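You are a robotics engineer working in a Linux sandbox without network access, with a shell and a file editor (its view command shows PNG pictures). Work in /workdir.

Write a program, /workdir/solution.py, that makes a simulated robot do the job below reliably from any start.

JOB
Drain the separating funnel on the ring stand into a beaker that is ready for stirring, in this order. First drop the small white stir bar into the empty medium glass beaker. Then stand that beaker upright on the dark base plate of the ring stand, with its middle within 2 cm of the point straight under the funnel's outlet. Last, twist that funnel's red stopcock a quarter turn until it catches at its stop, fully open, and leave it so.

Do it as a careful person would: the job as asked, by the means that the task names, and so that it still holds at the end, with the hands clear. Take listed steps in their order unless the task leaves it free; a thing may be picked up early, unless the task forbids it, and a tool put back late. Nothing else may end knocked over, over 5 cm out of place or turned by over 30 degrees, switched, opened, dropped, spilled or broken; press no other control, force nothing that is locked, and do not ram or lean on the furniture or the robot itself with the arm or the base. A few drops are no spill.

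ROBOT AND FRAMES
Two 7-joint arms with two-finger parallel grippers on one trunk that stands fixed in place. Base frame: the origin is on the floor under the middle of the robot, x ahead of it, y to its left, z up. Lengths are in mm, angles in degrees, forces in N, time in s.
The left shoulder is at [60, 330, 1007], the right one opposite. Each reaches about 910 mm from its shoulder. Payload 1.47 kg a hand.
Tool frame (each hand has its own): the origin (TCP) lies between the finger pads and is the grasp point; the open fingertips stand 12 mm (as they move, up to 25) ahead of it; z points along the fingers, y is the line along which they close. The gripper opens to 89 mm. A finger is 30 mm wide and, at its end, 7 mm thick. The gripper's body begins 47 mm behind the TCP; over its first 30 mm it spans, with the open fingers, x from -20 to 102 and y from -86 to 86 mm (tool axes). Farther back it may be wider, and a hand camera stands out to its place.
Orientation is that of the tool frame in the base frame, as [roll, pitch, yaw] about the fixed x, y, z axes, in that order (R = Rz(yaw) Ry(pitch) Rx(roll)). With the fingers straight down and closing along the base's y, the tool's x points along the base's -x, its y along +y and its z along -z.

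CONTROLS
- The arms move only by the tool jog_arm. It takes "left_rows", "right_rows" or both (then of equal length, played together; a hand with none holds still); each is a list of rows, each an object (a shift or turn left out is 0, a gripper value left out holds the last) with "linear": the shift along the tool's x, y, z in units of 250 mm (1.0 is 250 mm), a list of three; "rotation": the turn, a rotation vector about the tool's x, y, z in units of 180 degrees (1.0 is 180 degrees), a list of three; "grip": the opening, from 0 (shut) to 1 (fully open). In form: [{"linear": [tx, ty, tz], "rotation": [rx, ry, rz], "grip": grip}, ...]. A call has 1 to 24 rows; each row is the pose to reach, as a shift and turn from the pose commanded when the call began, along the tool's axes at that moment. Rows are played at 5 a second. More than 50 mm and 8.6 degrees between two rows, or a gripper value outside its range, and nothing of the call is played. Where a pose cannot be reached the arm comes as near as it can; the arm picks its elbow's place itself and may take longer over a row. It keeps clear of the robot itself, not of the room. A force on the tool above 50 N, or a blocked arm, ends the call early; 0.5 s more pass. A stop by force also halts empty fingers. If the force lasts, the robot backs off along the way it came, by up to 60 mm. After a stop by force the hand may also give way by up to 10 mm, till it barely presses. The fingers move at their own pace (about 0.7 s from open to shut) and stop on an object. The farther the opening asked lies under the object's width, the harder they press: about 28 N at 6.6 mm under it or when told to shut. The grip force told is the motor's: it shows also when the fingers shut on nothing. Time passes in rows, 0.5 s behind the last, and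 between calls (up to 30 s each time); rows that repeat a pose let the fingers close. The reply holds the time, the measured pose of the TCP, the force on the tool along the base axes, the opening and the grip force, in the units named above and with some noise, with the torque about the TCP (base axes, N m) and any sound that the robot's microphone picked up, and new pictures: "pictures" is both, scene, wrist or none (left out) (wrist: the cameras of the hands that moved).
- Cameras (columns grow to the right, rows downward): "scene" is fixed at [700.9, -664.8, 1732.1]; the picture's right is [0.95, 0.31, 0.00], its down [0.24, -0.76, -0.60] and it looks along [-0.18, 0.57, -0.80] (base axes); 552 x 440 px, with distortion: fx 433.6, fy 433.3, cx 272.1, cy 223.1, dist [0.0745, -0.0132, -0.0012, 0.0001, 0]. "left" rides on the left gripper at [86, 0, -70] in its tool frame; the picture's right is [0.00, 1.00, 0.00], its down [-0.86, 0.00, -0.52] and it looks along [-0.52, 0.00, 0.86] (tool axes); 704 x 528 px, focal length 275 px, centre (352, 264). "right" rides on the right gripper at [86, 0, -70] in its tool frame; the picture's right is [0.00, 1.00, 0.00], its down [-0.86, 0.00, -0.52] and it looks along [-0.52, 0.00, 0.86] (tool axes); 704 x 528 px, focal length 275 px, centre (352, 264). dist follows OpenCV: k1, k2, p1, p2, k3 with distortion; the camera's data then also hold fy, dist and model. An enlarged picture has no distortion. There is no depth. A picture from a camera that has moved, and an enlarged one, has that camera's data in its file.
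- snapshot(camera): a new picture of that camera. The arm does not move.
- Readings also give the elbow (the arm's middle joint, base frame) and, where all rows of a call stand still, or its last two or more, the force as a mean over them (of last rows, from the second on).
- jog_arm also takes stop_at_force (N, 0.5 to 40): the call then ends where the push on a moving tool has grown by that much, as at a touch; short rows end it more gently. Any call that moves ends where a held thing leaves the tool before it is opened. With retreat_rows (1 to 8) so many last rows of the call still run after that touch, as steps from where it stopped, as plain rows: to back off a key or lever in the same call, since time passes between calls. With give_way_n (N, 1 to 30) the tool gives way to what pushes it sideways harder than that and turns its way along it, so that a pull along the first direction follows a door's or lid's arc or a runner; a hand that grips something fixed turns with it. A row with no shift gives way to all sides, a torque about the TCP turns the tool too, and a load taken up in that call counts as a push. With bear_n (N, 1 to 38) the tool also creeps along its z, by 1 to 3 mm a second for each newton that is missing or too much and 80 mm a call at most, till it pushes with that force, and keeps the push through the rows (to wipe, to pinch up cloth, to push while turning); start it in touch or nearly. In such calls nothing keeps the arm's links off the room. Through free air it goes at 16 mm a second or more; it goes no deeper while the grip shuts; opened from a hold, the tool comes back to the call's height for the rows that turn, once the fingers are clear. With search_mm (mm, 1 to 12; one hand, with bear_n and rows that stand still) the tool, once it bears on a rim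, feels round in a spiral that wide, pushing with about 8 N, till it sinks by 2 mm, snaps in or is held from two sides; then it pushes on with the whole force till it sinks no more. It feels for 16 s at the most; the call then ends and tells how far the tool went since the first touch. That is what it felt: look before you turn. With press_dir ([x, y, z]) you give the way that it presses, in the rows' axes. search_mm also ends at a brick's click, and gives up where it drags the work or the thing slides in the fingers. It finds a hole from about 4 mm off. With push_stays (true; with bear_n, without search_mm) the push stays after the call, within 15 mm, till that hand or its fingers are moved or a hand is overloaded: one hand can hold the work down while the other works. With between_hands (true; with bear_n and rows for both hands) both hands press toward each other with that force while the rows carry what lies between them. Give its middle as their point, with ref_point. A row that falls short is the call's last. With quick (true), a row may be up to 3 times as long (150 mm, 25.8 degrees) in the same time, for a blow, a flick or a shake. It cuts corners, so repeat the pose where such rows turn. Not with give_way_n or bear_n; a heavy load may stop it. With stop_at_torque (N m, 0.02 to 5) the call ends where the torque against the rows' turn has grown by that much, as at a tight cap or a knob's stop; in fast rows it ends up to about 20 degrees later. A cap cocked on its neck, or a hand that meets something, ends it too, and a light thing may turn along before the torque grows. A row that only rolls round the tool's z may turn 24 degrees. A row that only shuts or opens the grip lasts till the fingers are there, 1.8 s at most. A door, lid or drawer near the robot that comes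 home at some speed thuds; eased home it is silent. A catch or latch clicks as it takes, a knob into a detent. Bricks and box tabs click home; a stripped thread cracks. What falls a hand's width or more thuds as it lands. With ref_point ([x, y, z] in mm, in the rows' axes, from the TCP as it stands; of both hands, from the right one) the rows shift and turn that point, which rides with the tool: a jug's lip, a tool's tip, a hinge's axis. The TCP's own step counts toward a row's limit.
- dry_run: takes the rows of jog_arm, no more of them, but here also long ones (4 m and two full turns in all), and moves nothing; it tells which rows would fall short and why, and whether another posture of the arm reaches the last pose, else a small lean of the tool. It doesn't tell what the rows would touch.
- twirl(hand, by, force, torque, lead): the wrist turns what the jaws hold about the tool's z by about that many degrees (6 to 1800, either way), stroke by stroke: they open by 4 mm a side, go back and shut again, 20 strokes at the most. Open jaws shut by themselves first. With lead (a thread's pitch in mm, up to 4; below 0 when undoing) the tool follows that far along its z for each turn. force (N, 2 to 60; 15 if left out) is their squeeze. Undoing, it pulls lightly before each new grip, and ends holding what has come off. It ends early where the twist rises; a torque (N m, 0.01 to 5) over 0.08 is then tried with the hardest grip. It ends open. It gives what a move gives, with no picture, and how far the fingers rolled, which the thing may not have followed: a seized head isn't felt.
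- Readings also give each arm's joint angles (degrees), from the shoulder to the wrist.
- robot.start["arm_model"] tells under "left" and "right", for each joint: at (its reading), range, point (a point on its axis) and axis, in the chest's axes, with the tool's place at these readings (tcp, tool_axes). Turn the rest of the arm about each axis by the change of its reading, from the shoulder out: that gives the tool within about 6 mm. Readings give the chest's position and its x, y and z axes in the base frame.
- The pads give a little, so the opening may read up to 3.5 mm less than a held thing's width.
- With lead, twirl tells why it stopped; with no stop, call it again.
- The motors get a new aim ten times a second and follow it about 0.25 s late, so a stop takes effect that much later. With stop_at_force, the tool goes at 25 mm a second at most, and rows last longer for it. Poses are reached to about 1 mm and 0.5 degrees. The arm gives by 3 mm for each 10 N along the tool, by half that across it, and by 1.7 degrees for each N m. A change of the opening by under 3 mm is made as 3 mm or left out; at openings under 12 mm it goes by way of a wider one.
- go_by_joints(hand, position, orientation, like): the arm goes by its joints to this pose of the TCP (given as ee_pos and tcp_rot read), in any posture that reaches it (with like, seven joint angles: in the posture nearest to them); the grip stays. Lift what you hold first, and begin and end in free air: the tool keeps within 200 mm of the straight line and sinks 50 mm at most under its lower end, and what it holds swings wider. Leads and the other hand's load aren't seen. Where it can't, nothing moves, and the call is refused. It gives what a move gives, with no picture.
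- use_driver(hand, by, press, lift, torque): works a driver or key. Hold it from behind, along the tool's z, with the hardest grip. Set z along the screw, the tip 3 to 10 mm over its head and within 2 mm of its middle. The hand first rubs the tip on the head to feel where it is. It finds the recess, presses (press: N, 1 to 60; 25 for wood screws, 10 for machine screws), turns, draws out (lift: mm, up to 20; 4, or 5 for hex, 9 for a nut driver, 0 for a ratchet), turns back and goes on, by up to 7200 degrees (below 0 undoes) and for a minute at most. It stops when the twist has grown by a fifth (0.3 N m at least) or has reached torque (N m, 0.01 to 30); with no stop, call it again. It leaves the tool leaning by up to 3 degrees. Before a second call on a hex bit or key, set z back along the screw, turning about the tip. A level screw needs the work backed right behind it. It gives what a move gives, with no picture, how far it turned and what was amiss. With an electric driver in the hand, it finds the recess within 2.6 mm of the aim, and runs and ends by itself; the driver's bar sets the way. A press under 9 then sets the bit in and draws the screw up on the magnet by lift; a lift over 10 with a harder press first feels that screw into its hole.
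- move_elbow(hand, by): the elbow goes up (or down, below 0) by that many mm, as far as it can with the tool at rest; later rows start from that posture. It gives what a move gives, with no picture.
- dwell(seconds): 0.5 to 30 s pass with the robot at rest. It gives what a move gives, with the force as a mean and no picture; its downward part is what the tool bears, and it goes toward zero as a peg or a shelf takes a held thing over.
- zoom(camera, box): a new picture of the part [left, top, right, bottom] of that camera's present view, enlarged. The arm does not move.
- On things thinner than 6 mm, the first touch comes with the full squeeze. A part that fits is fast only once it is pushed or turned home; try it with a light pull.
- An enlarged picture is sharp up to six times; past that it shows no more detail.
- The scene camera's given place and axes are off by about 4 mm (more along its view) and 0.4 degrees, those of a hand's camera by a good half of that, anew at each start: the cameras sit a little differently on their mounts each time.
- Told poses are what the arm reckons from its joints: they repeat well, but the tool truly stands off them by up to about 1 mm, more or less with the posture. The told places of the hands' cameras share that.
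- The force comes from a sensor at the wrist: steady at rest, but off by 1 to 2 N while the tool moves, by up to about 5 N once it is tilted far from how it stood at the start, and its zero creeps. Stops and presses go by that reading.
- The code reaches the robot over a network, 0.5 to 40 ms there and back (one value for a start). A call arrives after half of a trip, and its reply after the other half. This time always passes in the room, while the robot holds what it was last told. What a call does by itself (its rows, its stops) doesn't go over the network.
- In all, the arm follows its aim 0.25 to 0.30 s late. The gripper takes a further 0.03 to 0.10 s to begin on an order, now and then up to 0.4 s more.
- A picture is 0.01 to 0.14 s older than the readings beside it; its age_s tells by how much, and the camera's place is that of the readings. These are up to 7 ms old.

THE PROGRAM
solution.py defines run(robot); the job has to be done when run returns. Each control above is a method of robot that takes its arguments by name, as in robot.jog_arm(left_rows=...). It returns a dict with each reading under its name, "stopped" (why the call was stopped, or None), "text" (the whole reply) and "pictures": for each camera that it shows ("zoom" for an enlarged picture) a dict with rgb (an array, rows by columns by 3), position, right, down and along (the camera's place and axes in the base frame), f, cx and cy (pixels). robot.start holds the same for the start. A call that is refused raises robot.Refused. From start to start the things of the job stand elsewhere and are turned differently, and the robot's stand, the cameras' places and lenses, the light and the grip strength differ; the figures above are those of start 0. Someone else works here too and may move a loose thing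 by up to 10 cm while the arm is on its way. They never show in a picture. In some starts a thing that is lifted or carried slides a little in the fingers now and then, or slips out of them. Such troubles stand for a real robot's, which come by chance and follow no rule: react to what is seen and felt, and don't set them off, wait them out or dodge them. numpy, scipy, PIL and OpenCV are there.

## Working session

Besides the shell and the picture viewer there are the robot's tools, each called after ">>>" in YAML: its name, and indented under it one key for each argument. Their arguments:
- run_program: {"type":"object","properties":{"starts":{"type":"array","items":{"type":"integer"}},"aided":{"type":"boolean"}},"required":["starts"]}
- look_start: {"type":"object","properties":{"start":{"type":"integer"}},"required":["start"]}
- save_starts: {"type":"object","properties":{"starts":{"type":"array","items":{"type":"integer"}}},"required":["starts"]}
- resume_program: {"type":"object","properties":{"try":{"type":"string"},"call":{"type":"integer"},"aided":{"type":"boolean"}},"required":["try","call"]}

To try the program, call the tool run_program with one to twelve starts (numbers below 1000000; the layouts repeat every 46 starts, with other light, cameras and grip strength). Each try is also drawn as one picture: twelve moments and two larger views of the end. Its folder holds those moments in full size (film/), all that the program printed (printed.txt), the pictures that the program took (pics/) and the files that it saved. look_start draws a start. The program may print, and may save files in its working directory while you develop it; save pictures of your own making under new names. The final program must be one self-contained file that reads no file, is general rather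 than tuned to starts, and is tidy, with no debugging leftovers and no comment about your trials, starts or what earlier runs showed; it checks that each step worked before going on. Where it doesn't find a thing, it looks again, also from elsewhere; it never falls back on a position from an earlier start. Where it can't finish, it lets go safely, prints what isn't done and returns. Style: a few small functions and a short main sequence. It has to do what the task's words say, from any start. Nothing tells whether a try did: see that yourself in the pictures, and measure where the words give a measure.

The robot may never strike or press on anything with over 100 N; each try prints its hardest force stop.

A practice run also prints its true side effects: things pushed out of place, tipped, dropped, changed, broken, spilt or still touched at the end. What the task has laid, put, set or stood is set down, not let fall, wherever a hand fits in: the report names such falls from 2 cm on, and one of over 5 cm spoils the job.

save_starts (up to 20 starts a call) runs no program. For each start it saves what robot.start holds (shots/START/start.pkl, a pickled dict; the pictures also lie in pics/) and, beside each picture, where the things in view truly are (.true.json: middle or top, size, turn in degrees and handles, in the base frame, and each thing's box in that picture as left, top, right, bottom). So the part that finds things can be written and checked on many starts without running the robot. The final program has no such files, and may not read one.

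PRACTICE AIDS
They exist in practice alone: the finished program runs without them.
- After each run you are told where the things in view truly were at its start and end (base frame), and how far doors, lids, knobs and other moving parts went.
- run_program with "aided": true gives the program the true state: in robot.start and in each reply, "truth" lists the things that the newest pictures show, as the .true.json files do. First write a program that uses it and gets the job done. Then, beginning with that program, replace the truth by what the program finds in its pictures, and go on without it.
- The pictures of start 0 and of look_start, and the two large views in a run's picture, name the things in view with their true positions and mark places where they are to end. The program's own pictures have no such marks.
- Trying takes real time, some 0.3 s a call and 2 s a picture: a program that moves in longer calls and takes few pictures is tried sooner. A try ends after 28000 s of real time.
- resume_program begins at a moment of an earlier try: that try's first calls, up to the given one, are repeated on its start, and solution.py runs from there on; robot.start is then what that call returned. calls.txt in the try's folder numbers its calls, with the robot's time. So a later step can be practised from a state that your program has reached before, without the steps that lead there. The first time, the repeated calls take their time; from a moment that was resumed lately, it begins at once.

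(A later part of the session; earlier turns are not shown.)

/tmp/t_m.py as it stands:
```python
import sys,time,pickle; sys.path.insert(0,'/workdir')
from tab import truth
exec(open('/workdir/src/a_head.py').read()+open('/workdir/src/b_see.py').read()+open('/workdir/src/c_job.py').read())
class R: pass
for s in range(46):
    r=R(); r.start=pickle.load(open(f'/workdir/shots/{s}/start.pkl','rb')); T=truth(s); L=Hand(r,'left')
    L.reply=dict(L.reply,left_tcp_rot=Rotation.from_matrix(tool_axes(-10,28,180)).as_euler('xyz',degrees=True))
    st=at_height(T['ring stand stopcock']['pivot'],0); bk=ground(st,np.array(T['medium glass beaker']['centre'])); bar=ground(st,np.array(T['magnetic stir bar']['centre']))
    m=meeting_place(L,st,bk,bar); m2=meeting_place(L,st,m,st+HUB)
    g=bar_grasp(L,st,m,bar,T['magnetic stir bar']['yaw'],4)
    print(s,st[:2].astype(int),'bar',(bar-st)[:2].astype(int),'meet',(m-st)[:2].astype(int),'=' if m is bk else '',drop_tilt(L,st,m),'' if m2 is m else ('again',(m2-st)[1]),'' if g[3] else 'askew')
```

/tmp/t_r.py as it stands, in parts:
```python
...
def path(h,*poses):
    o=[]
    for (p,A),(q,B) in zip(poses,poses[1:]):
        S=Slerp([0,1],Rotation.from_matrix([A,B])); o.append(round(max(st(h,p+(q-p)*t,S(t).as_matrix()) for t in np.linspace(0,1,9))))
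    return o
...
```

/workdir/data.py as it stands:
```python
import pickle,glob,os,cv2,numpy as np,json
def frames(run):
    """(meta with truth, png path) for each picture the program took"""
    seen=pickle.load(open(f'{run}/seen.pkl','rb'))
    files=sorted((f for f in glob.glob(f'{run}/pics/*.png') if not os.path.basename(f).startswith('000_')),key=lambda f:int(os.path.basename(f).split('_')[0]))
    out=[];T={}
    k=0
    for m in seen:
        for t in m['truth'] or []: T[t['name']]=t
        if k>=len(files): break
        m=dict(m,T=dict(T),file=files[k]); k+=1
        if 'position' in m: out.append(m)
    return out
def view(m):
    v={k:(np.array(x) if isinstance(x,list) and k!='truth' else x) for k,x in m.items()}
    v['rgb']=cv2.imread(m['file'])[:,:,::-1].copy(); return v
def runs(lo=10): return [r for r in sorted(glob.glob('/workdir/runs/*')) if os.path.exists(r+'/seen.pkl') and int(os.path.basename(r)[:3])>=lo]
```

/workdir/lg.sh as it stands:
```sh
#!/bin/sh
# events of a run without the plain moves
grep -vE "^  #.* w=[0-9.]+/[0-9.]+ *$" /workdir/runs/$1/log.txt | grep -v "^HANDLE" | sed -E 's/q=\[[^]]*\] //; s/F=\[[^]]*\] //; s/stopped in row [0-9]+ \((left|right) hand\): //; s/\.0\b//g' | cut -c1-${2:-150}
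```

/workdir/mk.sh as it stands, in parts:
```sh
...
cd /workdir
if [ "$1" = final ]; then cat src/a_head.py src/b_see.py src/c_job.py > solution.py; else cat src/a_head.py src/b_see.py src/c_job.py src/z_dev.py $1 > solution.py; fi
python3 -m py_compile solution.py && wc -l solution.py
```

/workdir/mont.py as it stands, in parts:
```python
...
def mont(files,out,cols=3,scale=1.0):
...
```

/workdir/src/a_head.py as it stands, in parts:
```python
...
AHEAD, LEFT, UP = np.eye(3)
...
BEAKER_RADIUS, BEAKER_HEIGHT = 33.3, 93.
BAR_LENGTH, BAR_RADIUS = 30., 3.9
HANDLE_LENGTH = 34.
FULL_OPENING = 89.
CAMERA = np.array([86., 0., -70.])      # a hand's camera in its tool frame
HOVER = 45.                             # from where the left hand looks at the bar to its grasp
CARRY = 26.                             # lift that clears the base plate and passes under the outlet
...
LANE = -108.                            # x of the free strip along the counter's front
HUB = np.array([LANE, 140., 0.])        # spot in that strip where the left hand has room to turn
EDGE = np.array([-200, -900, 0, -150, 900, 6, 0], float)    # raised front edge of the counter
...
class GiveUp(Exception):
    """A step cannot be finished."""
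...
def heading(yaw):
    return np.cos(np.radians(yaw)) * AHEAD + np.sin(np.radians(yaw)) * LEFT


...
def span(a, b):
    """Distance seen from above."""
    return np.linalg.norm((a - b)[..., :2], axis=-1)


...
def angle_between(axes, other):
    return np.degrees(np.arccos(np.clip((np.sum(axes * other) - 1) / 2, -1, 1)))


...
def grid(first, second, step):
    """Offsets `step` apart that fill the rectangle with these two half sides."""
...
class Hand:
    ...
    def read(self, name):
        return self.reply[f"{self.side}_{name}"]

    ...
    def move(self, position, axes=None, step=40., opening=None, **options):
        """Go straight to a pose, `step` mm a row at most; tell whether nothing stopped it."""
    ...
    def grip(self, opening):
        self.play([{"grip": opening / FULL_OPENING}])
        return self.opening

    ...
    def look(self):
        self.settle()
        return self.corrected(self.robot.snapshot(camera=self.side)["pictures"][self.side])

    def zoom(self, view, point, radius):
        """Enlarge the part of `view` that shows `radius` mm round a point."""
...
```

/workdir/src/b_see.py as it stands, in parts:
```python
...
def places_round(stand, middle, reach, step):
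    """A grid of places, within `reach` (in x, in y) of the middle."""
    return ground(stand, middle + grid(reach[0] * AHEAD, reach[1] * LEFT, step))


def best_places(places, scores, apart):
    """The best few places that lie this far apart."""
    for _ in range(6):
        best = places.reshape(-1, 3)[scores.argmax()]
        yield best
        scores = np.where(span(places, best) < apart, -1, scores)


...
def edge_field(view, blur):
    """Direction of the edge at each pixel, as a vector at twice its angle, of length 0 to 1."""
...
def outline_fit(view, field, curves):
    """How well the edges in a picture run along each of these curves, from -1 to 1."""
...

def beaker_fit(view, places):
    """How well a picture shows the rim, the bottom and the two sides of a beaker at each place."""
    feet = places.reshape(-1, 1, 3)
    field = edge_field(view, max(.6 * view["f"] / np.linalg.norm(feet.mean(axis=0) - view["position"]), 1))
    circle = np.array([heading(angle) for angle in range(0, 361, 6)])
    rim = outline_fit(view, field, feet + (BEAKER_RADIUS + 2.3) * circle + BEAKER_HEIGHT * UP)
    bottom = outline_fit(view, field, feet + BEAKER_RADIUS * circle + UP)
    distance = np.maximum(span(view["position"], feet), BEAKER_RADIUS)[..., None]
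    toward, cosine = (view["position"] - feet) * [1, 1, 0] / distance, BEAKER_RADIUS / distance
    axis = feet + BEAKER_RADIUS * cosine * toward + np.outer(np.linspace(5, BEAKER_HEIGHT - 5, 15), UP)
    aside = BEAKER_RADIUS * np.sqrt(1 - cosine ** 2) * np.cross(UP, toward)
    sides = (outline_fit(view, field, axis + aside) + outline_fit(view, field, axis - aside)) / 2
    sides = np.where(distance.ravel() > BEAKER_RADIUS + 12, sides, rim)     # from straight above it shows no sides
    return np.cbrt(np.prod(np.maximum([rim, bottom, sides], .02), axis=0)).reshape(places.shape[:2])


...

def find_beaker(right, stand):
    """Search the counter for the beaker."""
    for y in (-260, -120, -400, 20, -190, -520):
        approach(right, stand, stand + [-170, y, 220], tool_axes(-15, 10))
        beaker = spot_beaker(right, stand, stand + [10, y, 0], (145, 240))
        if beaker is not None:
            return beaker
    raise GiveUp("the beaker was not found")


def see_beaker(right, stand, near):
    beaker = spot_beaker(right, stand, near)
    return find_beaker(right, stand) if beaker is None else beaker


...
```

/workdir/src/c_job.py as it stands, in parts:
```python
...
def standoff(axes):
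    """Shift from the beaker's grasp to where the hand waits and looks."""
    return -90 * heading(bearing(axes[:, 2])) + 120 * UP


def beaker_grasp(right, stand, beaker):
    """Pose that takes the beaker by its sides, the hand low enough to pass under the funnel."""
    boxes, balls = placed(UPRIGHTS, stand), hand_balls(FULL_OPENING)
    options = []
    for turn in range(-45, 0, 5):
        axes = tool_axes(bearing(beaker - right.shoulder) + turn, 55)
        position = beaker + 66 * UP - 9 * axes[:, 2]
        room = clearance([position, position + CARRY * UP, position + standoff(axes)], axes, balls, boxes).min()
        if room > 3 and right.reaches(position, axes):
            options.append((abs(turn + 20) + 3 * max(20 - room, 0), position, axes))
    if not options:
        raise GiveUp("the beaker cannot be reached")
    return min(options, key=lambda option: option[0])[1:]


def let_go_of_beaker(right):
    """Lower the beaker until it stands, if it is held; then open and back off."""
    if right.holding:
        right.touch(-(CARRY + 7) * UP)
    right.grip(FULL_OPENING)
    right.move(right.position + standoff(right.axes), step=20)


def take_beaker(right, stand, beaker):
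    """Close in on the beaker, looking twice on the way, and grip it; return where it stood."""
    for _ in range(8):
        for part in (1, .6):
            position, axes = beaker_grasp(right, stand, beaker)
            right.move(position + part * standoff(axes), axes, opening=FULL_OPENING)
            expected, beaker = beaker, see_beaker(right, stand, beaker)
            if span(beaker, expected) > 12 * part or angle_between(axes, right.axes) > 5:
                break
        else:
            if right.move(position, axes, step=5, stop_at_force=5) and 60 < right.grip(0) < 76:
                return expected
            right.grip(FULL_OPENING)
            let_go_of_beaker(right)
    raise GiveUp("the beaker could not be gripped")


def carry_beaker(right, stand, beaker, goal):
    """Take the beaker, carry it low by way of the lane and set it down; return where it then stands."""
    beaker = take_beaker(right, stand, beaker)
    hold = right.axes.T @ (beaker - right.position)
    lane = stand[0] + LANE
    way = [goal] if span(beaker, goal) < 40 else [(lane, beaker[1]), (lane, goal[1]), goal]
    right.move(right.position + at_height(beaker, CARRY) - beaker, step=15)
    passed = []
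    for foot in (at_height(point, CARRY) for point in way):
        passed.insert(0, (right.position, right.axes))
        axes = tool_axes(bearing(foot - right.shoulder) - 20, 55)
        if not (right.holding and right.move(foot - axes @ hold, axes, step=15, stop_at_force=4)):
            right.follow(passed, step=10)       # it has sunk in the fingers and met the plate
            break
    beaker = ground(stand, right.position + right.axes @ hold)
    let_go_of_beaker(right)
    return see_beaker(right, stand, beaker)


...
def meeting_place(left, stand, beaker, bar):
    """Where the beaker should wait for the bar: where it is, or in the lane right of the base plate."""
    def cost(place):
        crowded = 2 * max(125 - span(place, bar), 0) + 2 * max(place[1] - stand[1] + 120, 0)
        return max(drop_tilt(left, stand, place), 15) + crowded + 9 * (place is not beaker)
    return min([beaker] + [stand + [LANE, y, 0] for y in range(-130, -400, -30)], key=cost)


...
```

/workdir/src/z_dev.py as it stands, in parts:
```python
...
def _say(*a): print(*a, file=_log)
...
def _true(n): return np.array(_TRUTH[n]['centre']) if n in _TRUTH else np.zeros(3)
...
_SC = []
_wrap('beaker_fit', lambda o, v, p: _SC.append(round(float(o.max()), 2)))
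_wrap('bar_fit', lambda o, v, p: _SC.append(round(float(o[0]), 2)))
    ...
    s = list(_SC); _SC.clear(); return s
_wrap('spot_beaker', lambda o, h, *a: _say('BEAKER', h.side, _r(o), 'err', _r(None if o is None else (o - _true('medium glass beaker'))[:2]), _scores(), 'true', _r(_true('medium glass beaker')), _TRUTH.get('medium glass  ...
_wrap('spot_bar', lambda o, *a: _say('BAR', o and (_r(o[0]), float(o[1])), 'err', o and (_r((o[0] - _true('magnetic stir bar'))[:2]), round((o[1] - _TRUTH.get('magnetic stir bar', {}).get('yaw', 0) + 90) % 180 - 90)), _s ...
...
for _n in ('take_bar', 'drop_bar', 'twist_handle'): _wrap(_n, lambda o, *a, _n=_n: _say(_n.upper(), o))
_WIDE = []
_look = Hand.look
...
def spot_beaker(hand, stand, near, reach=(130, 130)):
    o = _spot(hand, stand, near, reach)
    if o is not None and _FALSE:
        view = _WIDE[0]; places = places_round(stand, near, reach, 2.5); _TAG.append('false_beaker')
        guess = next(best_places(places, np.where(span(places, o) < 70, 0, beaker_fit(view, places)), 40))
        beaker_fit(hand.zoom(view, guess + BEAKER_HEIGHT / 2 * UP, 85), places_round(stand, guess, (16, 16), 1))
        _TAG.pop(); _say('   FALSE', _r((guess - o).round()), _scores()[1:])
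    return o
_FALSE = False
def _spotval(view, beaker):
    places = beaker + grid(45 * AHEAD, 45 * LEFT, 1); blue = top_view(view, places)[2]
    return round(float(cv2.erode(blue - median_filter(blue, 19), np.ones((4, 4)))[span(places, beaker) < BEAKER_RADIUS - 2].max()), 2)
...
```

```bash
cd /workdir && cp -r src src_v3 && python3 - <<'E'
p='src/b_see.py'; s=open(p).read()
old=s[s.index("def beaker_fit"):s.index("def find_beaker")]
new='''def beaker_outline(view, feet):
    """Rim, bottom and the two sides of a beaker as this camera sees them, from its foot."""
    circle = np.array([heading(angle) for angle in range(0, 361, 6)])
    distance = np.maximum(span(view["position"], feet), BEAKER_RADIUS)[..., None]
    toward, cosine = (view["position"] - feet) * [1, 1, 0] / distance, BEAKER_RADIUS / distance
    axis = BEAKER_RADIUS * cosine * toward + np.outer(np.linspace(5, BEAKER_HEIGHT - 5, 15), UP)
    aside = BEAKER_RADIUS * np.sqrt(1 - cosine ** 2) * np.cross(UP, toward)
    return (BEAKER_RADIUS + 2.3) * circle + BEAKER_HEIGHT * UP, BEAKER_RADIUS * circle + UP, axis + aside, axis - aside


def beaker_fit(view, places, leans):
    """How well a picture shows a beaker at each place, leaning in any of these ways (yaw, angle)."""
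    feet = places.reshape(-1, 1, 3)
    field = edge_field(view, max(.6 * view["f"] / np.linalg.norm(feet.mean(axis=0) - view["position"]), 1))
    outline, from_above = beaker_outline(view, feet), span(view["position"], feet)[:, 0] < BEAKER_RADIUS + 12
    scores = []
    for yaw, angle in leans:
        turn = Rotation.from_rotvec(angle * heading(yaw + 90), degrees=True).as_matrix()
        raised = feet - GRIP_HEIGHT * turn[:, 2] * [1, 1, 0] + BEAKER_RADIUS * np.sin(np.radians(angle)) * UP
        rim, bottom, *sides = (outline_fit(view, field, raised + curve @ turn.T) for curve in outline)
        parts = [rim, bottom, np.where(from_above, rim, np.mean(sides, axis=0))]
        scores.append(np.cbrt(np.prod(np.maximum(parts, .02), axis=0)) - .05 * (angle > 0))
    return np.max(scores, axis=0).reshape(places.shape[:2])


def spot_beaker(hand, stand, near, reach=(130, 130)):
    """The beaker's place, if the hand's camera sees it near there: upright, or else leaning on a step."""
    view = hand.look()
    places = places_round(stand, near, reach, 2.5)
    for leans in ([(0, 0)], list(product(range(0, 360, 90), (5, 10, 15, 20)))):
        for guess in best_places(places, beaker_fit(view, places, leans), 40):
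            closer = places_round(stand, guess, (16, 16), 1)
            scores = beaker_fit(hand.zoom(view, guess + BEAKER_HEIGHT / 2 * UP, 85), closer, leans)
            best = closer.reshape(-1, 3)[scores.argmax()]
            if scores.max() > np.interp(span(best, near), [8, 20], [.27, .44]):     # less will do where it is expected
                return best
    return None


'''
s=s.replace(old,new); open(p,'w').write(s)
p='src/a_head.py'; s=open(p).read()
s=s.replace("HOVER = 45. ","GRIP_HEIGHT = 66.                       # where the right hand takes the beaker\nHOVER = 45. ")
open(p,'w').write(s)
p='src/c_job.py'; s=open(p).read()
s=s.replace("beaker + 66 * UP","beaker + GRIP_HEIGHT * UP")
open(p,'w').write(s)
E
cat > /tmp/t_lean.py <<'E'
import sys,json,glob,time; sys.path.insert(0,'/workdir')
exec(open('/workdir/src/a_head.py').read()+open('/workdir/src/b_see.py').read())
def load(f):
    v={k:(np.array(x) if isinstance(x,list) else x) for k,x in json.load(open(f[:-3]+'json')).items()}
    v['rgb']=cv2.imread(f)[:,:,::-1].copy(); return v
L=list(product(range(0,360,90),(5,10,15,20))); st=np.array([740,20,900.]); b=np.array([618,-106,900.])
for n in (69,103,125,162,177,181,205):
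    f=glob.glob(f'/workdir/runs/018_start113/pics/{n:03d}_*.png')[0]; v=load(f); P=places_round(st,b,(130,130),2.5); o=f[-13:]
    for leans in ([(0,0)],L):
        t=time.time(); s=beaker_fit(v,P,leans); g=P.reshape(-1,3)[s.argmax()]; o+=f" | wide {s.max():.2f} {(g-b)[:2]} false {s[span(P,b)>40].max():.2f} {time.time()-t:.1f}s"
        z=load(f'/workdir/runs/018_start113/pics/{n+1:03d}_zoom.png'); Q=places_round(st,b,(16,16),1); s=beaker_fit(z,Q,leans); o+=f" zoom {s.max():.2f} {(Q.reshape(-1,3)[s.argmax()]-b)[:2]}"
    print(o)
E
python3 /tmp/t_lean.py
```

```text
069_right.png | wide 0.41 [ 17.5 -10. ] false 0.33 0.2s zoom 0.38 [ 16. -10.] | wide 0.51 [ 5. -5.] false 0.36 2.2s zoom 0.60 [ 4. -7.]
/103_left.png | wide 0.47 [ 2.5 -2.5] false 0.35 0.2s zoom 0.31 [-1. -2.] | wide 0.56 [ 5.  -2.5] false 0.30 2.1s zoom 0.58 [ 4. -3.]
125_right.png | wide 0.50 [ 7.5 -5. ] false 0.33 0.2s zoom 0.57 [ 7. -5.] | wide 0.57 [ 5.  -7.5] false 0.34 2.2s zoom 0.69 [ 3. -6.]
/162_left.png | wide 0.51 [2.5 0. ] false 0.28 0.2s zoom 0.49 [ 4. -1.] | wide 0.60 [ 5.  -2.5] false 0.32 2.2s zoom 0.62 [ 4. -3.]
177_right.png | wide 0.37 [17.5 -5. ] false 0.28 0.2s zoom 0.35 [16. -6.] | wide 0.50 [ 2.5 -2.5] false 0.35 2.1s zoom 0.54 [ 3. -2.]
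181_right.png | wide 0.34 [2.5 0. ] false 0.27 0.2s zoom 0.33 [4. 0.] | wide 0.55 [ 2.5 -2.5] false 0.29 2.3s zoom 0.57 [ 2. -2.]
205_right.png | wide 0.35 [2.5 0. ] false 0.29 0.2s zoom 0.35 [ 3. -1.] | wide 0.54 [ 2.5 -2.5] false 0.28 2.3s zoom 0.59 [ 2. -3.]
```

```bash
cd /workdir && cat > /tmp/t_lean2.py <<'E'
import sys; sys.path.insert(0,'/workdir')
from data import *
exec(open('/workdir/src/a_head.py').read()+open('/workdir/src/b_see.py').read())
L=[(0,0)]+list(product(range(0,360,90),(5,10,15,20)))
T=[];Fa=[]
for r in runs(int(sys.argv[1]))[int(sys.argv[2])::2]:
    F=frames(r)
    for i,m in enumerate(F):
        if not m['file'].endswith('zoom.png') or 'medium glass beaker' not in m['T']: continue
        b=np.array(m['T']['medium glass beaker']['centre'])-[0,0,47]
        if m['tag']=='spot_beaker' and not F[i-1]['file'].endswith('zoom.png'):
            z=view(m); Q=b+grid(16*AHEAD,16*LEFT,1); o=[]
            for leans in (L[:1],L):
                s=beaker_fit(z,Q,leans); o+=[s.max(),span(Q.reshape(-1,3)[s.argmax()],b)]
            T.append(o)
            if o[3]>o[1]+2: print(m['file'][14:],np.round(o,2))
        elif m['tag']=='false_beaker':
            z=view(m); ray=z['along']+(z['rgb'].shape[1]/2-z['cx'])/z['f']*z['right']+(z['rgb'].shape[0]/2-z['cy'])/z['f']*z['down']
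            g=z['position']+ray*(946-z['position'][2])/ray[2]; g[2]=900
            Q=g+grid(30*AHEAD,30*LEFT,1.5); keep=span(Q,b)>50
            if keep.any(): Fa.append([beaker_fit(z,Q,l)[keep].max() for l in (L[:1],L)])
T=np.array(T); print(len(T),'score',np.percentile(T[:,[0,2]],[0,2,50],axis=0).round(2).T,'err',np.percentile(T[:,[1,3]],[50,90,99,100],axis=0).round(1).T)
if Fa: print(len(Fa),np.percentile(Fa,[50,90,99,100],axis=0).round(2).T)
E
(OMP_NUM_THREADS=1 python3 /tmp/t_lean2.py 10 0 > /tmp/o0 & OMP_NUM_THREADS=1 python3 /tmp/t_lean2.py 10 1 > /tmp/o1; wait); cat /tmp/o0 /tmp/o1
```

```text
013_start31/pics/200_zoom.png [0.18 4.47 0.19 8.25]
220 score [[0.02 0.15 0.69]
 [0.02 0.19 0.69]] err [[ 2.   4.  14.7 22.6]
 [ 2.   4.  12.1 22.6]]
23 [[0.29 0.36 0.39 0.4 ]
 [0.32 0.39 0.42 0.42]]
012_start31/pics/200_zoom.png [0.4  4.24 0.43 8.06]
012_start31/pics/258_zoom.png [0.43 5.66 0.43 8.06]
211 score [[0.3  0.37 0.67]
 [0.3  0.37 0.67]] err [[2.2 4.2 6.  6.7]
 [2.2 4.2 6.7 8.1]]
36 [[0.3  0.34 0.36 0.36]
 [0.31 0.37 0.4  0.4 ]]
```

```bash
cd /workdir && grep -H "^BEAKER" runs/01[2-5]*/log.txt runs/019*/log.txt | python3 -c "
import sys,re,ast
o=[]
for l in sys.stdin:
    m=re.search(r'BEAKER (\w+) (None|\[.*?\]) err (None|\[.*?\]) (\[.*?\]) true',l)
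    s=ast.literal_eval(m[4]); o.append((s[-1],l[5:16],m[1],m[3],s))
o.sort(); print(len(o))
for x in o[:22]: print(x)
"
```

```text
387
(0.12, '012_start31', 'right', 'None', [0.32, 0.38, 0.22, 0.22, 0.12, 0.19, 0.12])
(0.12, '012_start31', 'right', 'None', [0.35, 0.38, 0.18, 0.23, 0.2, 0.18, 0.12])
(0.13, '015_start8/', 'left', 'None', [0.27, 0.29, 0.18, 0.21, 0.14, 0.16, 0.13])
(0.14, '012_start31', 'right', 'None', [0.37, 0.3, 0.26, 0.22, 0.26, 0.11, 0.14])
(0.14, '015_start8/', 'left', 'None', [0.24, 0.27, 0.24, 0.18, 0.16, 0.16, 0.14])
(0.14, '015_start8/', 'left', 'None', [0.24, 0.29, 0.18, 0.2, 0.15, 0.17, 0.14])
(0.14, '015_start8/', 'left', 'None', [0.28, 0.25, 0.16, 0.25, 0.16, 0.17, 0.14])
(0.15, '015_start8/', 'left', 'None', [0.25, 0.28, 0.25, 0.16, 0.14, 0.16, 0.15])
(0.16, '012_start31', 'right', 'None', [0.39, 0.42, 0.27, 0.26, 0.2, 0.18, 0.16])
(0.17, '012_start31', 'right', 'None', [0.35, 0.37, 0.17, 0.22, 0.21, 0.12, 0.17])
(0.17, '014_start63', 'right', 'None', [0.33, 0.38, 0.26, 0.17, 0.26, 0.44, 0.17])
(0.18, '012_start31', 'right', 'None', [0.35, 0.36, 0.22, 0.2, 0.12, 0.17, 0.18])
(0.18, '013_start31', 'right', 'None', [0.34, 0.24, 0.32, 0.31, 0.3, 0.27, 0.18])
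(0.2, '012_start31', 'right', 'None', [0.35, 0.36, 0.23, 0.22, 0.12, 0.18, 0.2])
(0.2, '012_start31', 'right', 'None', [0.36, 0.33, 0.26, 0.27, 0.24, 0.18, 0.2])
(0.23, '013_start31', 'right', 'None', [0.29, 0.33, 0.3, 0.24, 0.24, 0.25, 0.23])
(0.28, '013_start31', 'right', '[-2.6, 1.1]', [0.28, 0.32, 0.28])
(0.34, '013_start31', 'right', '[-1.6, 3.6]', [0.35, 0.36, 0.25, 0.32, 0.34, 0.26, 0.34])
(0.37, '015_start8/', 'left', '[3.3, 0.7]', [0.35, 0.37])
(0.42, '014_start54', 'left', '[-3.2, 4.9]', [0.47, 0.42])
(0.44, '012_start31', 'right', '[-2.9, 3.3]', [0.38, 0.44])
(0.45, '012_start31', 'right', '[-3.4, 3.8]', [0.36, 0.45])
```

```bash
cd /workdir && ./lg.sh 014_start63 150 | grep BEAKER | head -8; cat > /tmp/t_lean3.py <<'E'
import sys; sys.path.insert(0,'/workdir')
from data import *; from mont import mont
exec(open('/workdir/src/a_head.py').read()+open('/workdir/src/b_see.py').read())
L=[(0,0)]+list(product(range(0,360,90),(5,10,15,20))); ims=[]
for r in ('014_start63','013_start31'):
    F=frames('/workdir/runs/'+r)
    for i,m in enumerate(F[:-3]):
        if m['tag']=='spot_beaker' and not m['file'].endswith('zoom.png') and all(f['file'].endswith('zoom.png') for f in F[i+1:i+3]):
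            b=np.array(m['T']['medium glass beaker']['centre'])-[0,0,47]; v=view(m); P=b+grid(130*AHEAD,130*LEFT,2.5)
            z=view(F[i+1]); print(m['file'][14:],m['position'],b,[(round(s.max(),2),(P.reshape(-1,3)[s.argmax()]-b)[:2]) for s in (beaker_fit(v,P,L[:1]),beaker_fit(v,P,L))])
            ims+=[m['file'],F[i+5]['file'] if r=='014_start63' else F[i+1]['file']]
mont(ims[:6],'/tmp/m.png',3,.7)
E
python3 /tmp/t_lean3.py
```

```text
BEAKER right None err None [0.33, 0.38, 0.26, 0.17, 0.26, 0.44, 0.17] true [836, -73, 947] 0
BEAKER right [838.5, -72.4, 900] err [2.5, 0.6] [0.56, 0.72] true [836, -73, 947] 0
BEAKER right [833.5, -73.4, 900] err [-2.5, -0.4] [0.63, 0.71] true [836, -73, 947] 0
BEAKER right [836, -71.9, 900] err [-0, 1.1] [0.49, 0.57] true [836, -73, 947] 0
BEAKER right [681.9, -62, 900] err [-2.1, -1] [0.6, 0.68] true [684, -61, 947] 0
BEAKER right [683, -58.9, 900] err [-1, 2.1] [0.59, 0.69] true [684, -61, 947] 0
BEAKER left [684.5, -57.9, 900] err [0.5, 3.1] [0.64, 0.74] true [684, -61, 947] 0
BEAKER right [680.5, -58.9, 900] err [-2.5, -0.9] [0.61, 0.7] true [683, -58, 947] 0
014_start63/pics/027_right.png [ 527.08642633 -166.07003539 1174.03497747] [836. -73. 900.] [(np.float64(0.36), array([ 77.5, 107.5])), (np.float64(0.36), array([ 77.5, 107.5]))]
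013_start31/pics/027_right.png [ 474.892939   -209.87125185 1173.28011281] [ 777. -136.  900.] [(np.float64(0.28), array([-5. ,  2.5])), (np.float64(0.28), array([-5. ,  2.5]))]
013_start31/pics/046_right.png [ 609.15616121 -117.29143793 1011.72350332] [ 701. -168.  900.] [(np.float64(0.29), array([-2.5,  2.5])), (np.float64(0.29), array([-2.5,  2.5]))]
013_start31/pics/066_right.png [ 533.97626735 -144.37792023 1012.23194959] [ 701. -168.  900.] [(np.float64(0.35), array([ 115., -105.])), (np.float64(0.35), array([ 115., -105.]))]
013_start31/pics/180_right.png [ 462.70122484 -174.27208495 1012.03130719] [ 633. -198.  900.] [(np.float64(0.3), array([ 87.5, -27.5])), (np.float64(0.3), array([ 87.5, -27.5]))]
013_start31/pics/199_right.png [ 463.49653974 -174.07550031 1012.8290443 ] [ 633. -198.  900.] [(np.float64(0.28), array([ 87.5, -27.5])), (np.float64(0.28), array([ 87.5, -27.5]))]
```

View /tmp/m.png

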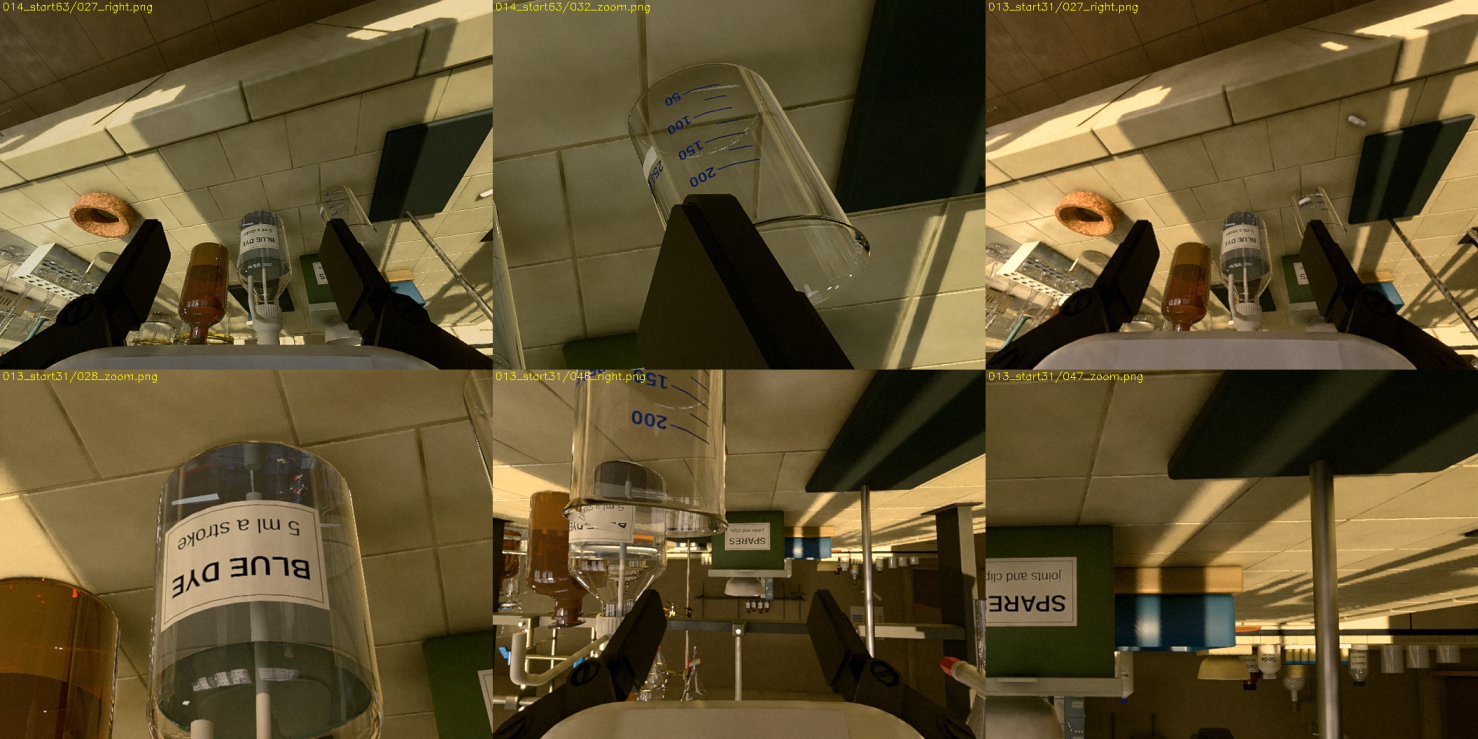

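```bash
cd /workdir && python3 - <<'E'
p='src/b_see.py'; s=open(p).read()
s=s.replace("for leans in ([(0, 0)], list(product(range(0, 360, 90), (5, 10, 15, 20)))):","for leans in (LEANS[:1], LEANS[1:]):")
s=s.replace("85), closer, leans)","85), closer, LEANS)").replace("[.27, .44]","[.27, .46]")
s=s.replace('''leaning in any of these ways (yaw, angle)."""''','''leaning in any of these ways."""''')
open(p,'w').write(s)
p='src/a_head.py'; s=open(p).read()
s=s.replace("BAR_LENGTH, BAR_RADIUS =","LEANS = [(0, 0), *product(range(0, 360, 90), (5, 10, 15, 20))]     # of a beaker: toward where, and how far\nBAR_LENGTH, BAR_RADIUS =",1)
open(p,'w').write(s)
p='src/c_job.py'; s=open(p).read()
old=s[s.index("def take_beaker"):s.index("def carry_beaker")]
new='''def take_beaker(right, stand, beaker):
    """Close in on the beaker, looking on the way, and grip it; return where it stood."""
    for attempt in range(9):
        for part in (1, .6) if attempt < 4 else (1,):       # the closer look may not show all of it
            position, axes = beaker_grasp(right, stand, beaker)
            right.move(position + part * standoff(axes), axes, opening=FULL_OPENING)
            expected, beaker = beaker, see_beaker(right, stand, beaker)
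            if span(beaker, expected) > 12 * part or angle_between(axes, right.axes) > 5:
                break
        else:
            if right.move(position, axes, step=5, stop_at_force=5) and 60 < right.grip(0) < 76:
                return expected
            right.grip(FULL_OPENING)
            let_go_of_beaker(right)
            beaker = find_beaker(right, stand)
    raise GiveUp("the beaker could not be gripped")


'''
s=s.replace(old,new)
s=s.replace("""    lane = stand[0] + LANE
    way = [goal] if span(beaker, goal) < 40 else [(lane, beaker[1]), (lane, goal[1]), goal]
""","""    lane, turn_off = stand[0] + LANE, max(beaker[1], goal[1] - 130)
    way = [goal] if span(beaker, goal) < 140 else [(lane, beaker[1]), (lane, turn_off), goal]
""")
s=s.replace("[stand + [LANE, y, 0] for y in range(-130, -400, -30)]","[stand + [LANE + 10, y, 0] for y in range(-125, -400, -30)]")
open(p,'w').write(s)
E
python3 /tmp/t_m.py | awk '{$1=$1};1' | tr '\n' ';' | sed 's/bar//g;s/meet//g'
```

```text
0 [740 -30]  [-137 77]  [ -98 -125] 21 askew;1 [690 20]  [-63 189]  [ -24 -172] = 24;2 [690 20]  [-106 187]  [ -78 -234] = 24;3 [740 20]  [-22 98]  [ -98 -125] 15;4 [740 70]  [ 69 105]  [ -98 -125] 9;5 [740 70]  [-118 114]  [ -98 -125] 9;6 [790 20]  [-133 59]  [ -98 -125] 24;7 [740 20]  [-124 98]  [ -98 -125] 15;8 [790 20]  [-139 345]  [-110 -204] = 30 askew;9 [740 20]  [-122 176]  [ -98 -125] 15;10 [740 20]  [-72 182]  [ -96 -136] = 18;11 [790 20]  [106 163]  [ -98 -125] 24 askew;12 [740 70]  [-36 137]  [ -98 -125] 9;13 [740 70]  [-131 198]  [ -98 -125] 9 askew;14 [740 20]  [-120 98]  [ -98 -125] 15;15 [690 20]  [-124 49]  [ -98 -125] 9;16 [740 20]  [138 99]  [ -98 -125] 15 askew;17 [790 70]  [107 143]  [ -98 -125] 18 askew;18 [740 20]  [-29 103]  [ -98 -125] 15;19 [740 20]  [-83 186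]  [ -98 -125] 15;20 [740 70]  [-62 158]  [-109 -197] = 18;21 [740 20]  [ 10 155]  [ -98 -125] 15;22 [790 20]  [-129 324]  [ -98 -125] 24;23 [740 -30]  [-44 175]  [ -98 -125] 21;24 [740 20]  [ 78 184]  [ -98 -125] 15;25 [740 -30]  [-87 102]  [ -98 -125] 21;26 [740 70]  [141 134]  [-113 -146] = 9 askew;27 [740 20]  [ 69 113]  [ -98 -125] 15 askew;28 [740 20]  [-134 341]  [ -98 -125] 15 askew;29 [740 70]  [-133 319]  [-113 -198] = 15;30 [690 -30]  [-115 82]  [ -98 -125] 15;31 [740 20]  [-109 -86]  [ -98 -215] 27 ('again', np.float64(-125.0)) askew;32 [740 -30]  [-44 133]  [ -98 -125] 21;33 [740 20]  [-116 163]  [ -98 -125] 15;34 [690 20]  [-134 179]  [ -91 -223] = 21 askew;35 [690 20]  [ 45 136]  [ -98 -125] 9;36 [790 20]  [-134 -27]  [ -98 -155] 27 askew;37 [790 -30]  [-119 -4]  [ -98 -155] 33 askew;38 [740 20]  [-111 38]  [ -98 -125] 15;39 [790 70]  [-120 17]  [ -98 -125] 18 askew;40 [740 -30]  [-138 128]  [ -98 -125] 21 askew;41 [740 20]  [104 179]  [ -98 -125] 15 askew;42 [690 70]  [ 67 100]  [ -98 -125] 3;43 [740 70]  [ 59 158]  [ -98 -125] 9 askew;44 [690 20]  [-136 151]  [ -98 -125] 9 askew;45 [690 20]  [125 158]  [ -99 -132] = 9;
```

```bash
cd /workdir && python3 - <<'E'
p='src/a_head.py'; s=open(p).read()
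s=s.replace("HUB = np.array([LANE, 140., 0.]) ","BEAKER_LANE = -98.                      # the beaker keeps a little farther from the raised edge\nHUB = np.array([LANE, 140., 0.]) ",1)
open(p,'w').write(s)
p='src/c_job.py'; s=open(p).read()
s=s.replace("lane, turn_off = stand[0] + LANE,","lane, turn_off = stand[0] + BEAKER_LANE,").replace("span(beaker, goal) < 140","span(beaker, goal) < 40").replace("[LANE + 10, y, 0]","[BEAKER_LANE, y, 0]")
open(p,'w').write(s)
p='src/z_dev.py'; s=open(p).read()
s=s.replace("lambda o, v, p: _SC.append(round(float(o.max()), 2))","lambda o, v, p, l: _SC.append(round(float(o.max()), 2))")
a=s.index("_WIDE = []"); b=s.index("def _spotval"); s=s[:a]+s[b:]
open(p,'w').write(s)
E
cat > src/x_slip.py <<'E'
_carry, _letgo, _ONCE = carry_beaker, let_go_of_beaker, []
_SPOTS = [(-70, -78), (-88, -55), (-60, -88), (-126, -140), (-66, -72), (-95, -20)]
def carry_beaker(right, stand, beaker, goal):
    global let_go_of_beaker
    if goal[2] > 905 and not _ONCE:
        _ONCE.append(1)
        spot = _SPOTS[int(_true('magnetic stir bar')[0] * 0 + _K[0]) % 6]
        def drop(r):
            r.grip(FULL_OPENING); _letgo(r)
        let_go_of_beaker = drop
        _say('   SLIP AT', spot)
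        try: return _carry(right, stand, beaker, stand + [*spot, 0])
        finally: let_go_of_beaker = _letgo
    return _carry(right, stand, beaker, goal)
_K = [0]
_run2 = run
def run(robot):
    b = [t for t in robot.start['truth'] if 'stir' in t['name']][0]['centre']
    _K[0] = {584: 0, 718: 1, 809: 2, 622: 3, 616: 4, 668: 5}.get(int(b[0]), 0)
    _run2(robot)
E
./mk.sh src/x_slip.py
```

```text
911 solution.py
```

>>> run_program:
  starts: [2,3,4,5,7,10]
  aided: true

```text
start 2: the program ran to its end; ended at 241 s after 206 calls; force stops 0; side effects: none; picture: runs/024_start2/film.png
truly, at the start (base frame, mm): magnetic stir bar middle [584.0, 207.0, 904.0], turned 94.0 degrees; medium glass beaker middle [612.0, -214.0, 947.0], turned 145.0 degrees; ring stand base top [690.0, 20.0, 912.0], turned -90.0 degrees; ring stand stopcock middle [684.0, 20.0, 1084.0], turned to 0.0 degrees (shut 0.0, open 90.0); separating funnel middle [690.0, 20.0, 1161.0], turned 0.0 degrees
truly, at the end (base frame, mm): magnetic stir bar middle [678.0, 9.0, 920.0], turned -55.0 degrees; medium glass beaker middle [696.0, 21.0, 959.0], turned -154.0 degrees; ring stand base top [690.0, 20.0, 912.0], turned -90.0 degrees; ring stand stopcock middle [684.0, 20.0, 1085.0], turned to 90.0 degrees (shut 0.0, open 90.0); separating funnel middle [690.0, 20.0, 1163.0], turned 0.0 degrees; ring stand middle [720.0, 20.0, 1150.0], turned -90.0 degrees; glass cloth middle [702.0, 348.0, 901.0], its own corners [[571.0, 465.0, 903.0], [583.0, 226.0, 901.0], [825.0, 236.0, 902.0], [813.0, 475.0, 901.0]], 100% lying open; dispenser head middle [739.0, -280.0, 1022.0], turned -90.0 degrees; dispenser piston middle [780.0, -280.0, 1166.0], slid to -0.0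 (shut 0.0, open 30.0); dye bottle middle [780.0, -280.0, 992.0], turned -90.0 degrees
truly, parts that move: ring stand stopcock turns from 0 (shut) to 90 (open) degrees: 0 at the start, 0 to 90 on the way, 90 at the end; dispenser piston slides from 0 (shut) to 30 (open) mm: -0 at the start, -0 to -0 on the way, -0 at the end

start 3: the program ran to its end; ended at 234 s after 221 calls; force stops 0; side effects: clean beaker tipped; picture: runs/024_start3/film.png
truly, at the start (base frame, mm): magnetic stir bar middle [718.0, 118.0, 904.0], turned -152.0 degrees; medium glass beaker middle [678.0, -382.0, 947.0], turned -137.0 degrees; ring stand base top [740.0, 20.0, 912.0], turned -90.0 degrees; ring stand stopcock middle [734.0, 20.0, 1084.0], turned to 0.0 degrees (shut 0.0, open 90.0); separating funnel middle [740.0, 20.0, 1161.0], turned 0.0 degrees
truly, at the end (base frame, mm): magnetic stir bar middle [598.0, -56.0, 912.0], turned 4.0 degrees; medium glass beaker middle [571.0, -58.0, 938.0], turned -87.0 degrees; ring stand base top [740.0, 20.0, 912.0], turned -90.0 degrees; ring stand stopcock middle [734.0, 20.0, 1084.0], turned to 0.0 degrees (shut 0.0, open 90.0); cork ring top [700.0, -580.0, 918.0], turned -90.0 degrees; glass cloth middle [752.0, 348.0, 901.0], its own corners [[621.0, 465.0, 903.0], [633.0, 226.0, 901.0], [875.0, 236.0, 902.0], [863.0, 475.0, 901.0]], 100% lying open; dispenser head middle [790.0, -280.0, 1022.0], turned -90.0 degrees; dispenser piston middle [830.0, -280.0, 1166.0], slid to -0.0 (shut 0.0, open 30.0); dye bottle middle [830.0, -280.0, 992.0], turned -90.0 degrees; separating funnel middle [740.0, 20.0, 1161.0], turned 0.0 degrees; glass stopper middle [914.0, -436.0, 1099.0], turned 110.0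 degrees; amber reagent bottle middle [914.0, -436.0, 1000.0], turned 110.0 degrees; ring stand middle [770.0, 20.0, 1150.0], turned -90.0 degrees
truly, parts that move: ring stand stopcock turns from 0 (shut) to 90 (open) degrees: 0 at the start, 0 to 0 on the way, 0 at the end; dispenser piston slides from 0 (shut) to 30 (open) mm: -0 at the start, -0 to -0 on the way, -0 at the end
Not done (the beaker was not found): the beaker is not under the outlet; the stopcock is not open.

start 4: the program ran to its end; ended at 219 s after 170 calls; force stops 0; side effects: none; picture: runs/024_start4/film.png
truly, at the start (base frame, mm): magnetic stir bar middle [809.0, 175.0, 904.0], turned 129.0 degrees; medium glass beaker middle [708.0, -120.0, 947.0], turned 117.0 degrees; ring stand base top [740.0, 70.0, 912.0], turned -90.0 degrees; ring stand stopcock middle [734.0, 70.0, 1084.0], turned to 0.0 degrees (shut 0.0, open 90.0); separating funnel middle [740.0, 70.0, 1161.0], turned 0.0 degrees
truly, at the end (base frame, mm): magnetic stir bar middle [737.0, 54.0, 920.0], turned 152.0 degrees; medium glass beaker middle [748.0, 74.0, 959.0], turned 125.0 degrees; ring stand base top [740.0, 70.0, 912.0], turned -90.0 degrees; ring stand stopcock middle [734.0, 70.0, 1085.0], turned to 90.0 degrees (shut 0.0, open 90.0); separating funnel middle [740.0, 70.0, 1163.0], turned 0.0 degrees; ring stand middle [770.0, 70.0, 1150.0], turned -90.0 degrees; glass cloth middle [752.0, 398.0, 901.0], its own corners [[621.0, 515.0, 903.0], [633.0, 276.0, 901.0], [875.0, 286.0, 902.0], [863.0, 525.0, 901.0]], 100% lying open; dispenser head middle [790.0, -230.0, 1022.0], turned -90.0 degrees; dispenser piston middle [830.0, -230.0, 1166.0], slid to -0.0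 (shut 0.0, open 30.0); dye bottle middle [830.0, -230.0, 992.0], turned -90.0 degrees
truly, parts that move: ring stand stopcock turns from 0 (shut) to 90 (open) degrees: 0 at the start, 0 to 90 on the way, 90 at the end; dispenser piston slides from 0 (shut) to 30 (open) mm: -0 at the start, -0 to -0 on the way, -0 at the end

start 5: the program ran to its end; ended at 206 s after 162 calls; force stops 0; side effects: none; picture: runs/024_start5/film.png
truly, at the start (base frame, mm): magnetic stir bar middle [622.0, 184.0, 904.0], turned -42.0 degrees; medium glass beaker middle [695.0, -131.0, 947.0], turned -167.0 degrees; ring stand base top [740.0, 70.0, 912.0], turned -90.0 degrees; ring stand stopcock middle [734.0, 70.0, 1084.0], turned to 0.0 degrees (shut 0.0, open 90.0); separating funnel middle [740.0, 70.0, 1161.0], turned 0.0 degrees
truly, at the end (base frame, mm): magnetic stir bar middle [723.0, 69.0, 920.0], turned -139.0 degrees; medium glass beaker middle [736.0, 70.0, 959.0], turned -156.0 degrees; ring stand base top [740.0, 70.0, 912.0], turned -90.0 degrees; ring stand stopcock middle [734.0, 70.0, 1085.0], turned to 90.0 degrees (shut 0.0, open 90.0); separating funnel middle [740.0, 70.0, 1163.0], turned 0.0 degrees; ring stand middle [770.0, 70.0, 1150.0], turned -90.0 degrees; glass cloth middle [752.0, 398.0, 901.0], its own corners [[621.0, 515.0, 903.0], [633.0, 276.0, 901.0], [875.0, 286.0, 902.0], [863.0, 525.0, 901.0]], 100% lying open; dispenser head middle [790.0, -230.0, 1022.0], turned -90.0 degrees; dispenser piston middle [830.0, -230.0, 1166.0], slid to -0.0 (shut 0.0, open 30.0); dye bottle middle [830.0, -230.0, 992.0], turned -90.0 degrees
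truly, parts that move: ring stand stopcock turns from 0 (shut) to 90 (open) degrees: 0 at the start, 0 to 90 on the way, 90 at the end; dispenser piston slides from 0 (shut) to 30 (open) mm: -0 at the start, -0 to -0 on the way, -0 at the end

start 7: the program ran to its end; ended at 239 s after 221 calls; force stops 0; side effects: none; picture: runs/024_start7/film.png
truly, at the start (base frame, mm): magnetic stir bar middle [616.0, 118.0, 904.0], turned -139.0 degrees; medium glass beaker middle [655.0, -242.0, 947.0], turned 107.0 degrees; ring stand base top [740.0, 20.0, 912.0], turned -90.0 degrees; ring stand stopcock middle [734.0, 20.0, 1084.0], turned to 0.0 degrees (shut 0.0, open 90.0); separating funnel middle [740.0, 20.0, 1161.0], turned 0.0 degrees
truly, at the end (base frame, mm): magnetic stir bar middle [628.0, -64.0, 919.0], turned 35.0 degrees; medium glass beaker middle [642.0, -62.0, 955.0], turned 157.0 degrees; ring stand base top [740.0, 20.0, 912.0], turned -90.0 degrees; ring stand stopcock middle [734.0, 20.0, 1084.0], turned to 0.0 degrees (shut 0.0, open 90.0); cork ring top [700.0, -580.0, 918.0], turned -90.0 degrees; glass cloth middle [752.0, 348.0, 901.0], its own corners [[621.0, 465.0, 903.0], [633.0, 226.0, 901.0], [875.0, 236.0, 902.0], [863.0, 475.0, 901.0]], 100% lying open; dispenser head middle [790.0, -280.0, 1022.0], turned -90.0 degrees; dispenser piston middle [830.0, -280.0, 1166.0], slid to -0.0 (shut 0.0, open 30.0); dye bottle middle [830.0, -280.0, 992.0], turned -90.0 degrees; amber reagent bottle middle [914.0, -436.0, 1000.0], turned 110.0 degrees; nozzle cap middle [869.0, -717.0, 1035.0], turned -40.0 degrees; separating funnel middle [740.0, 20.0, 1162.0], turned 0.0 degrees; dispensing bottle middle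 [869.0, -717.0, 960.0], turned -40.0 degrees; ring stand middle [770.0, 20.0, 1150.0], turned -90.0 degrees
truly, parts that move: ring stand stopcock turns from 0 (shut) to 90 (open) degrees: 0 at the start, 0 to 0 on the way, 0 at the end; dispenser piston slides from 0 (shut) to 30 (open) mm: -0 at the start, -0 to -0 on the way, -0 at the end
Not done (the beaker was not found): the beaker is not under the outlet; the stopcock is not open.

start 10: the program ran to its end; ended at 314 s after 317 calls; force stops 0; side effects: clean beaker tipped; picture: runs/024_start10/film.png
truly, at the start (base frame, mm): magnetic stir bar middle [668.0, 202.0, 904.0], turned -28.0 degrees; medium glass beaker middle [644.0, -116.0, 947.0], turned -170.0 degrees; ring stand base top [740.0, 20.0, 912.0], turned -90.0 degrees; ring stand stopcock middle [734.0, 20.0, 1084.0], turned to 0.0 degrees (shut 0.0, open 90.0)
truly, at the end (base frame, mm): magnetic stir bar middle [633.0, 1.0, 912.0], turned -80.0 degrees; medium glass beaker middle [596.0, 0.0, 938.0], turned -103.0 degrees; ring stand base top [740.0, 20.0, 912.0], turned -90.0 degrees; ring stand stopcock middle [734.0, 20.0, 1085.0], turned to 0.0 degrees (shut 0.0, open 90.0); cork ring top [700.0, -580.0, 918.0], turned -90.0 degrees; glass cloth middle [752.0, 348.0, 901.0], its own corners [[621.0, 465.0, 903.0], [633.0, 226.0, 901.0], [875.0, 236.0, 902.0], [863.0, 475.0, 901.0]], 100% lying open; dispenser head middle [789.0, -280.0, 1022.0], turned -90.0 degrees; dispenser piston middle [830.0, -280.0, 1166.0], slid to -0.0 (shut 0.0, open 30.0); dye bottle middle [830.0, -280.0, 992.0], turned -90.0 degrees; amber reagent bottle middle [914.0, -436.0, 1000.0], turned 110.0 degrees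; nozzle cap middle [869.0, -717.0, 1035.0], turned -40.0 degrees; separating funnel middle [740.0, 20.0, 1163.0], turned 0.0 degrees; dispensing bottle middle [869.0, -717.0, 960.0], turned -40.0 degrees; ring stand middle [770.0, 20.0, 1150.0], turned -90.0 degrees
truly, parts that move: ring stand stopcock turns from 0 (shut) to 90 (open) degrees: 0 at the start, 0 to 0 on the way, 0 at the end; dispenser piston slides from 0 (shut) to 30 (open) mm: -0 at the start, -0 to -0 on the way, -0 at the end
Not done (the beaker was not found): the beaker is not under the outlet; the stopcock is not open.
```

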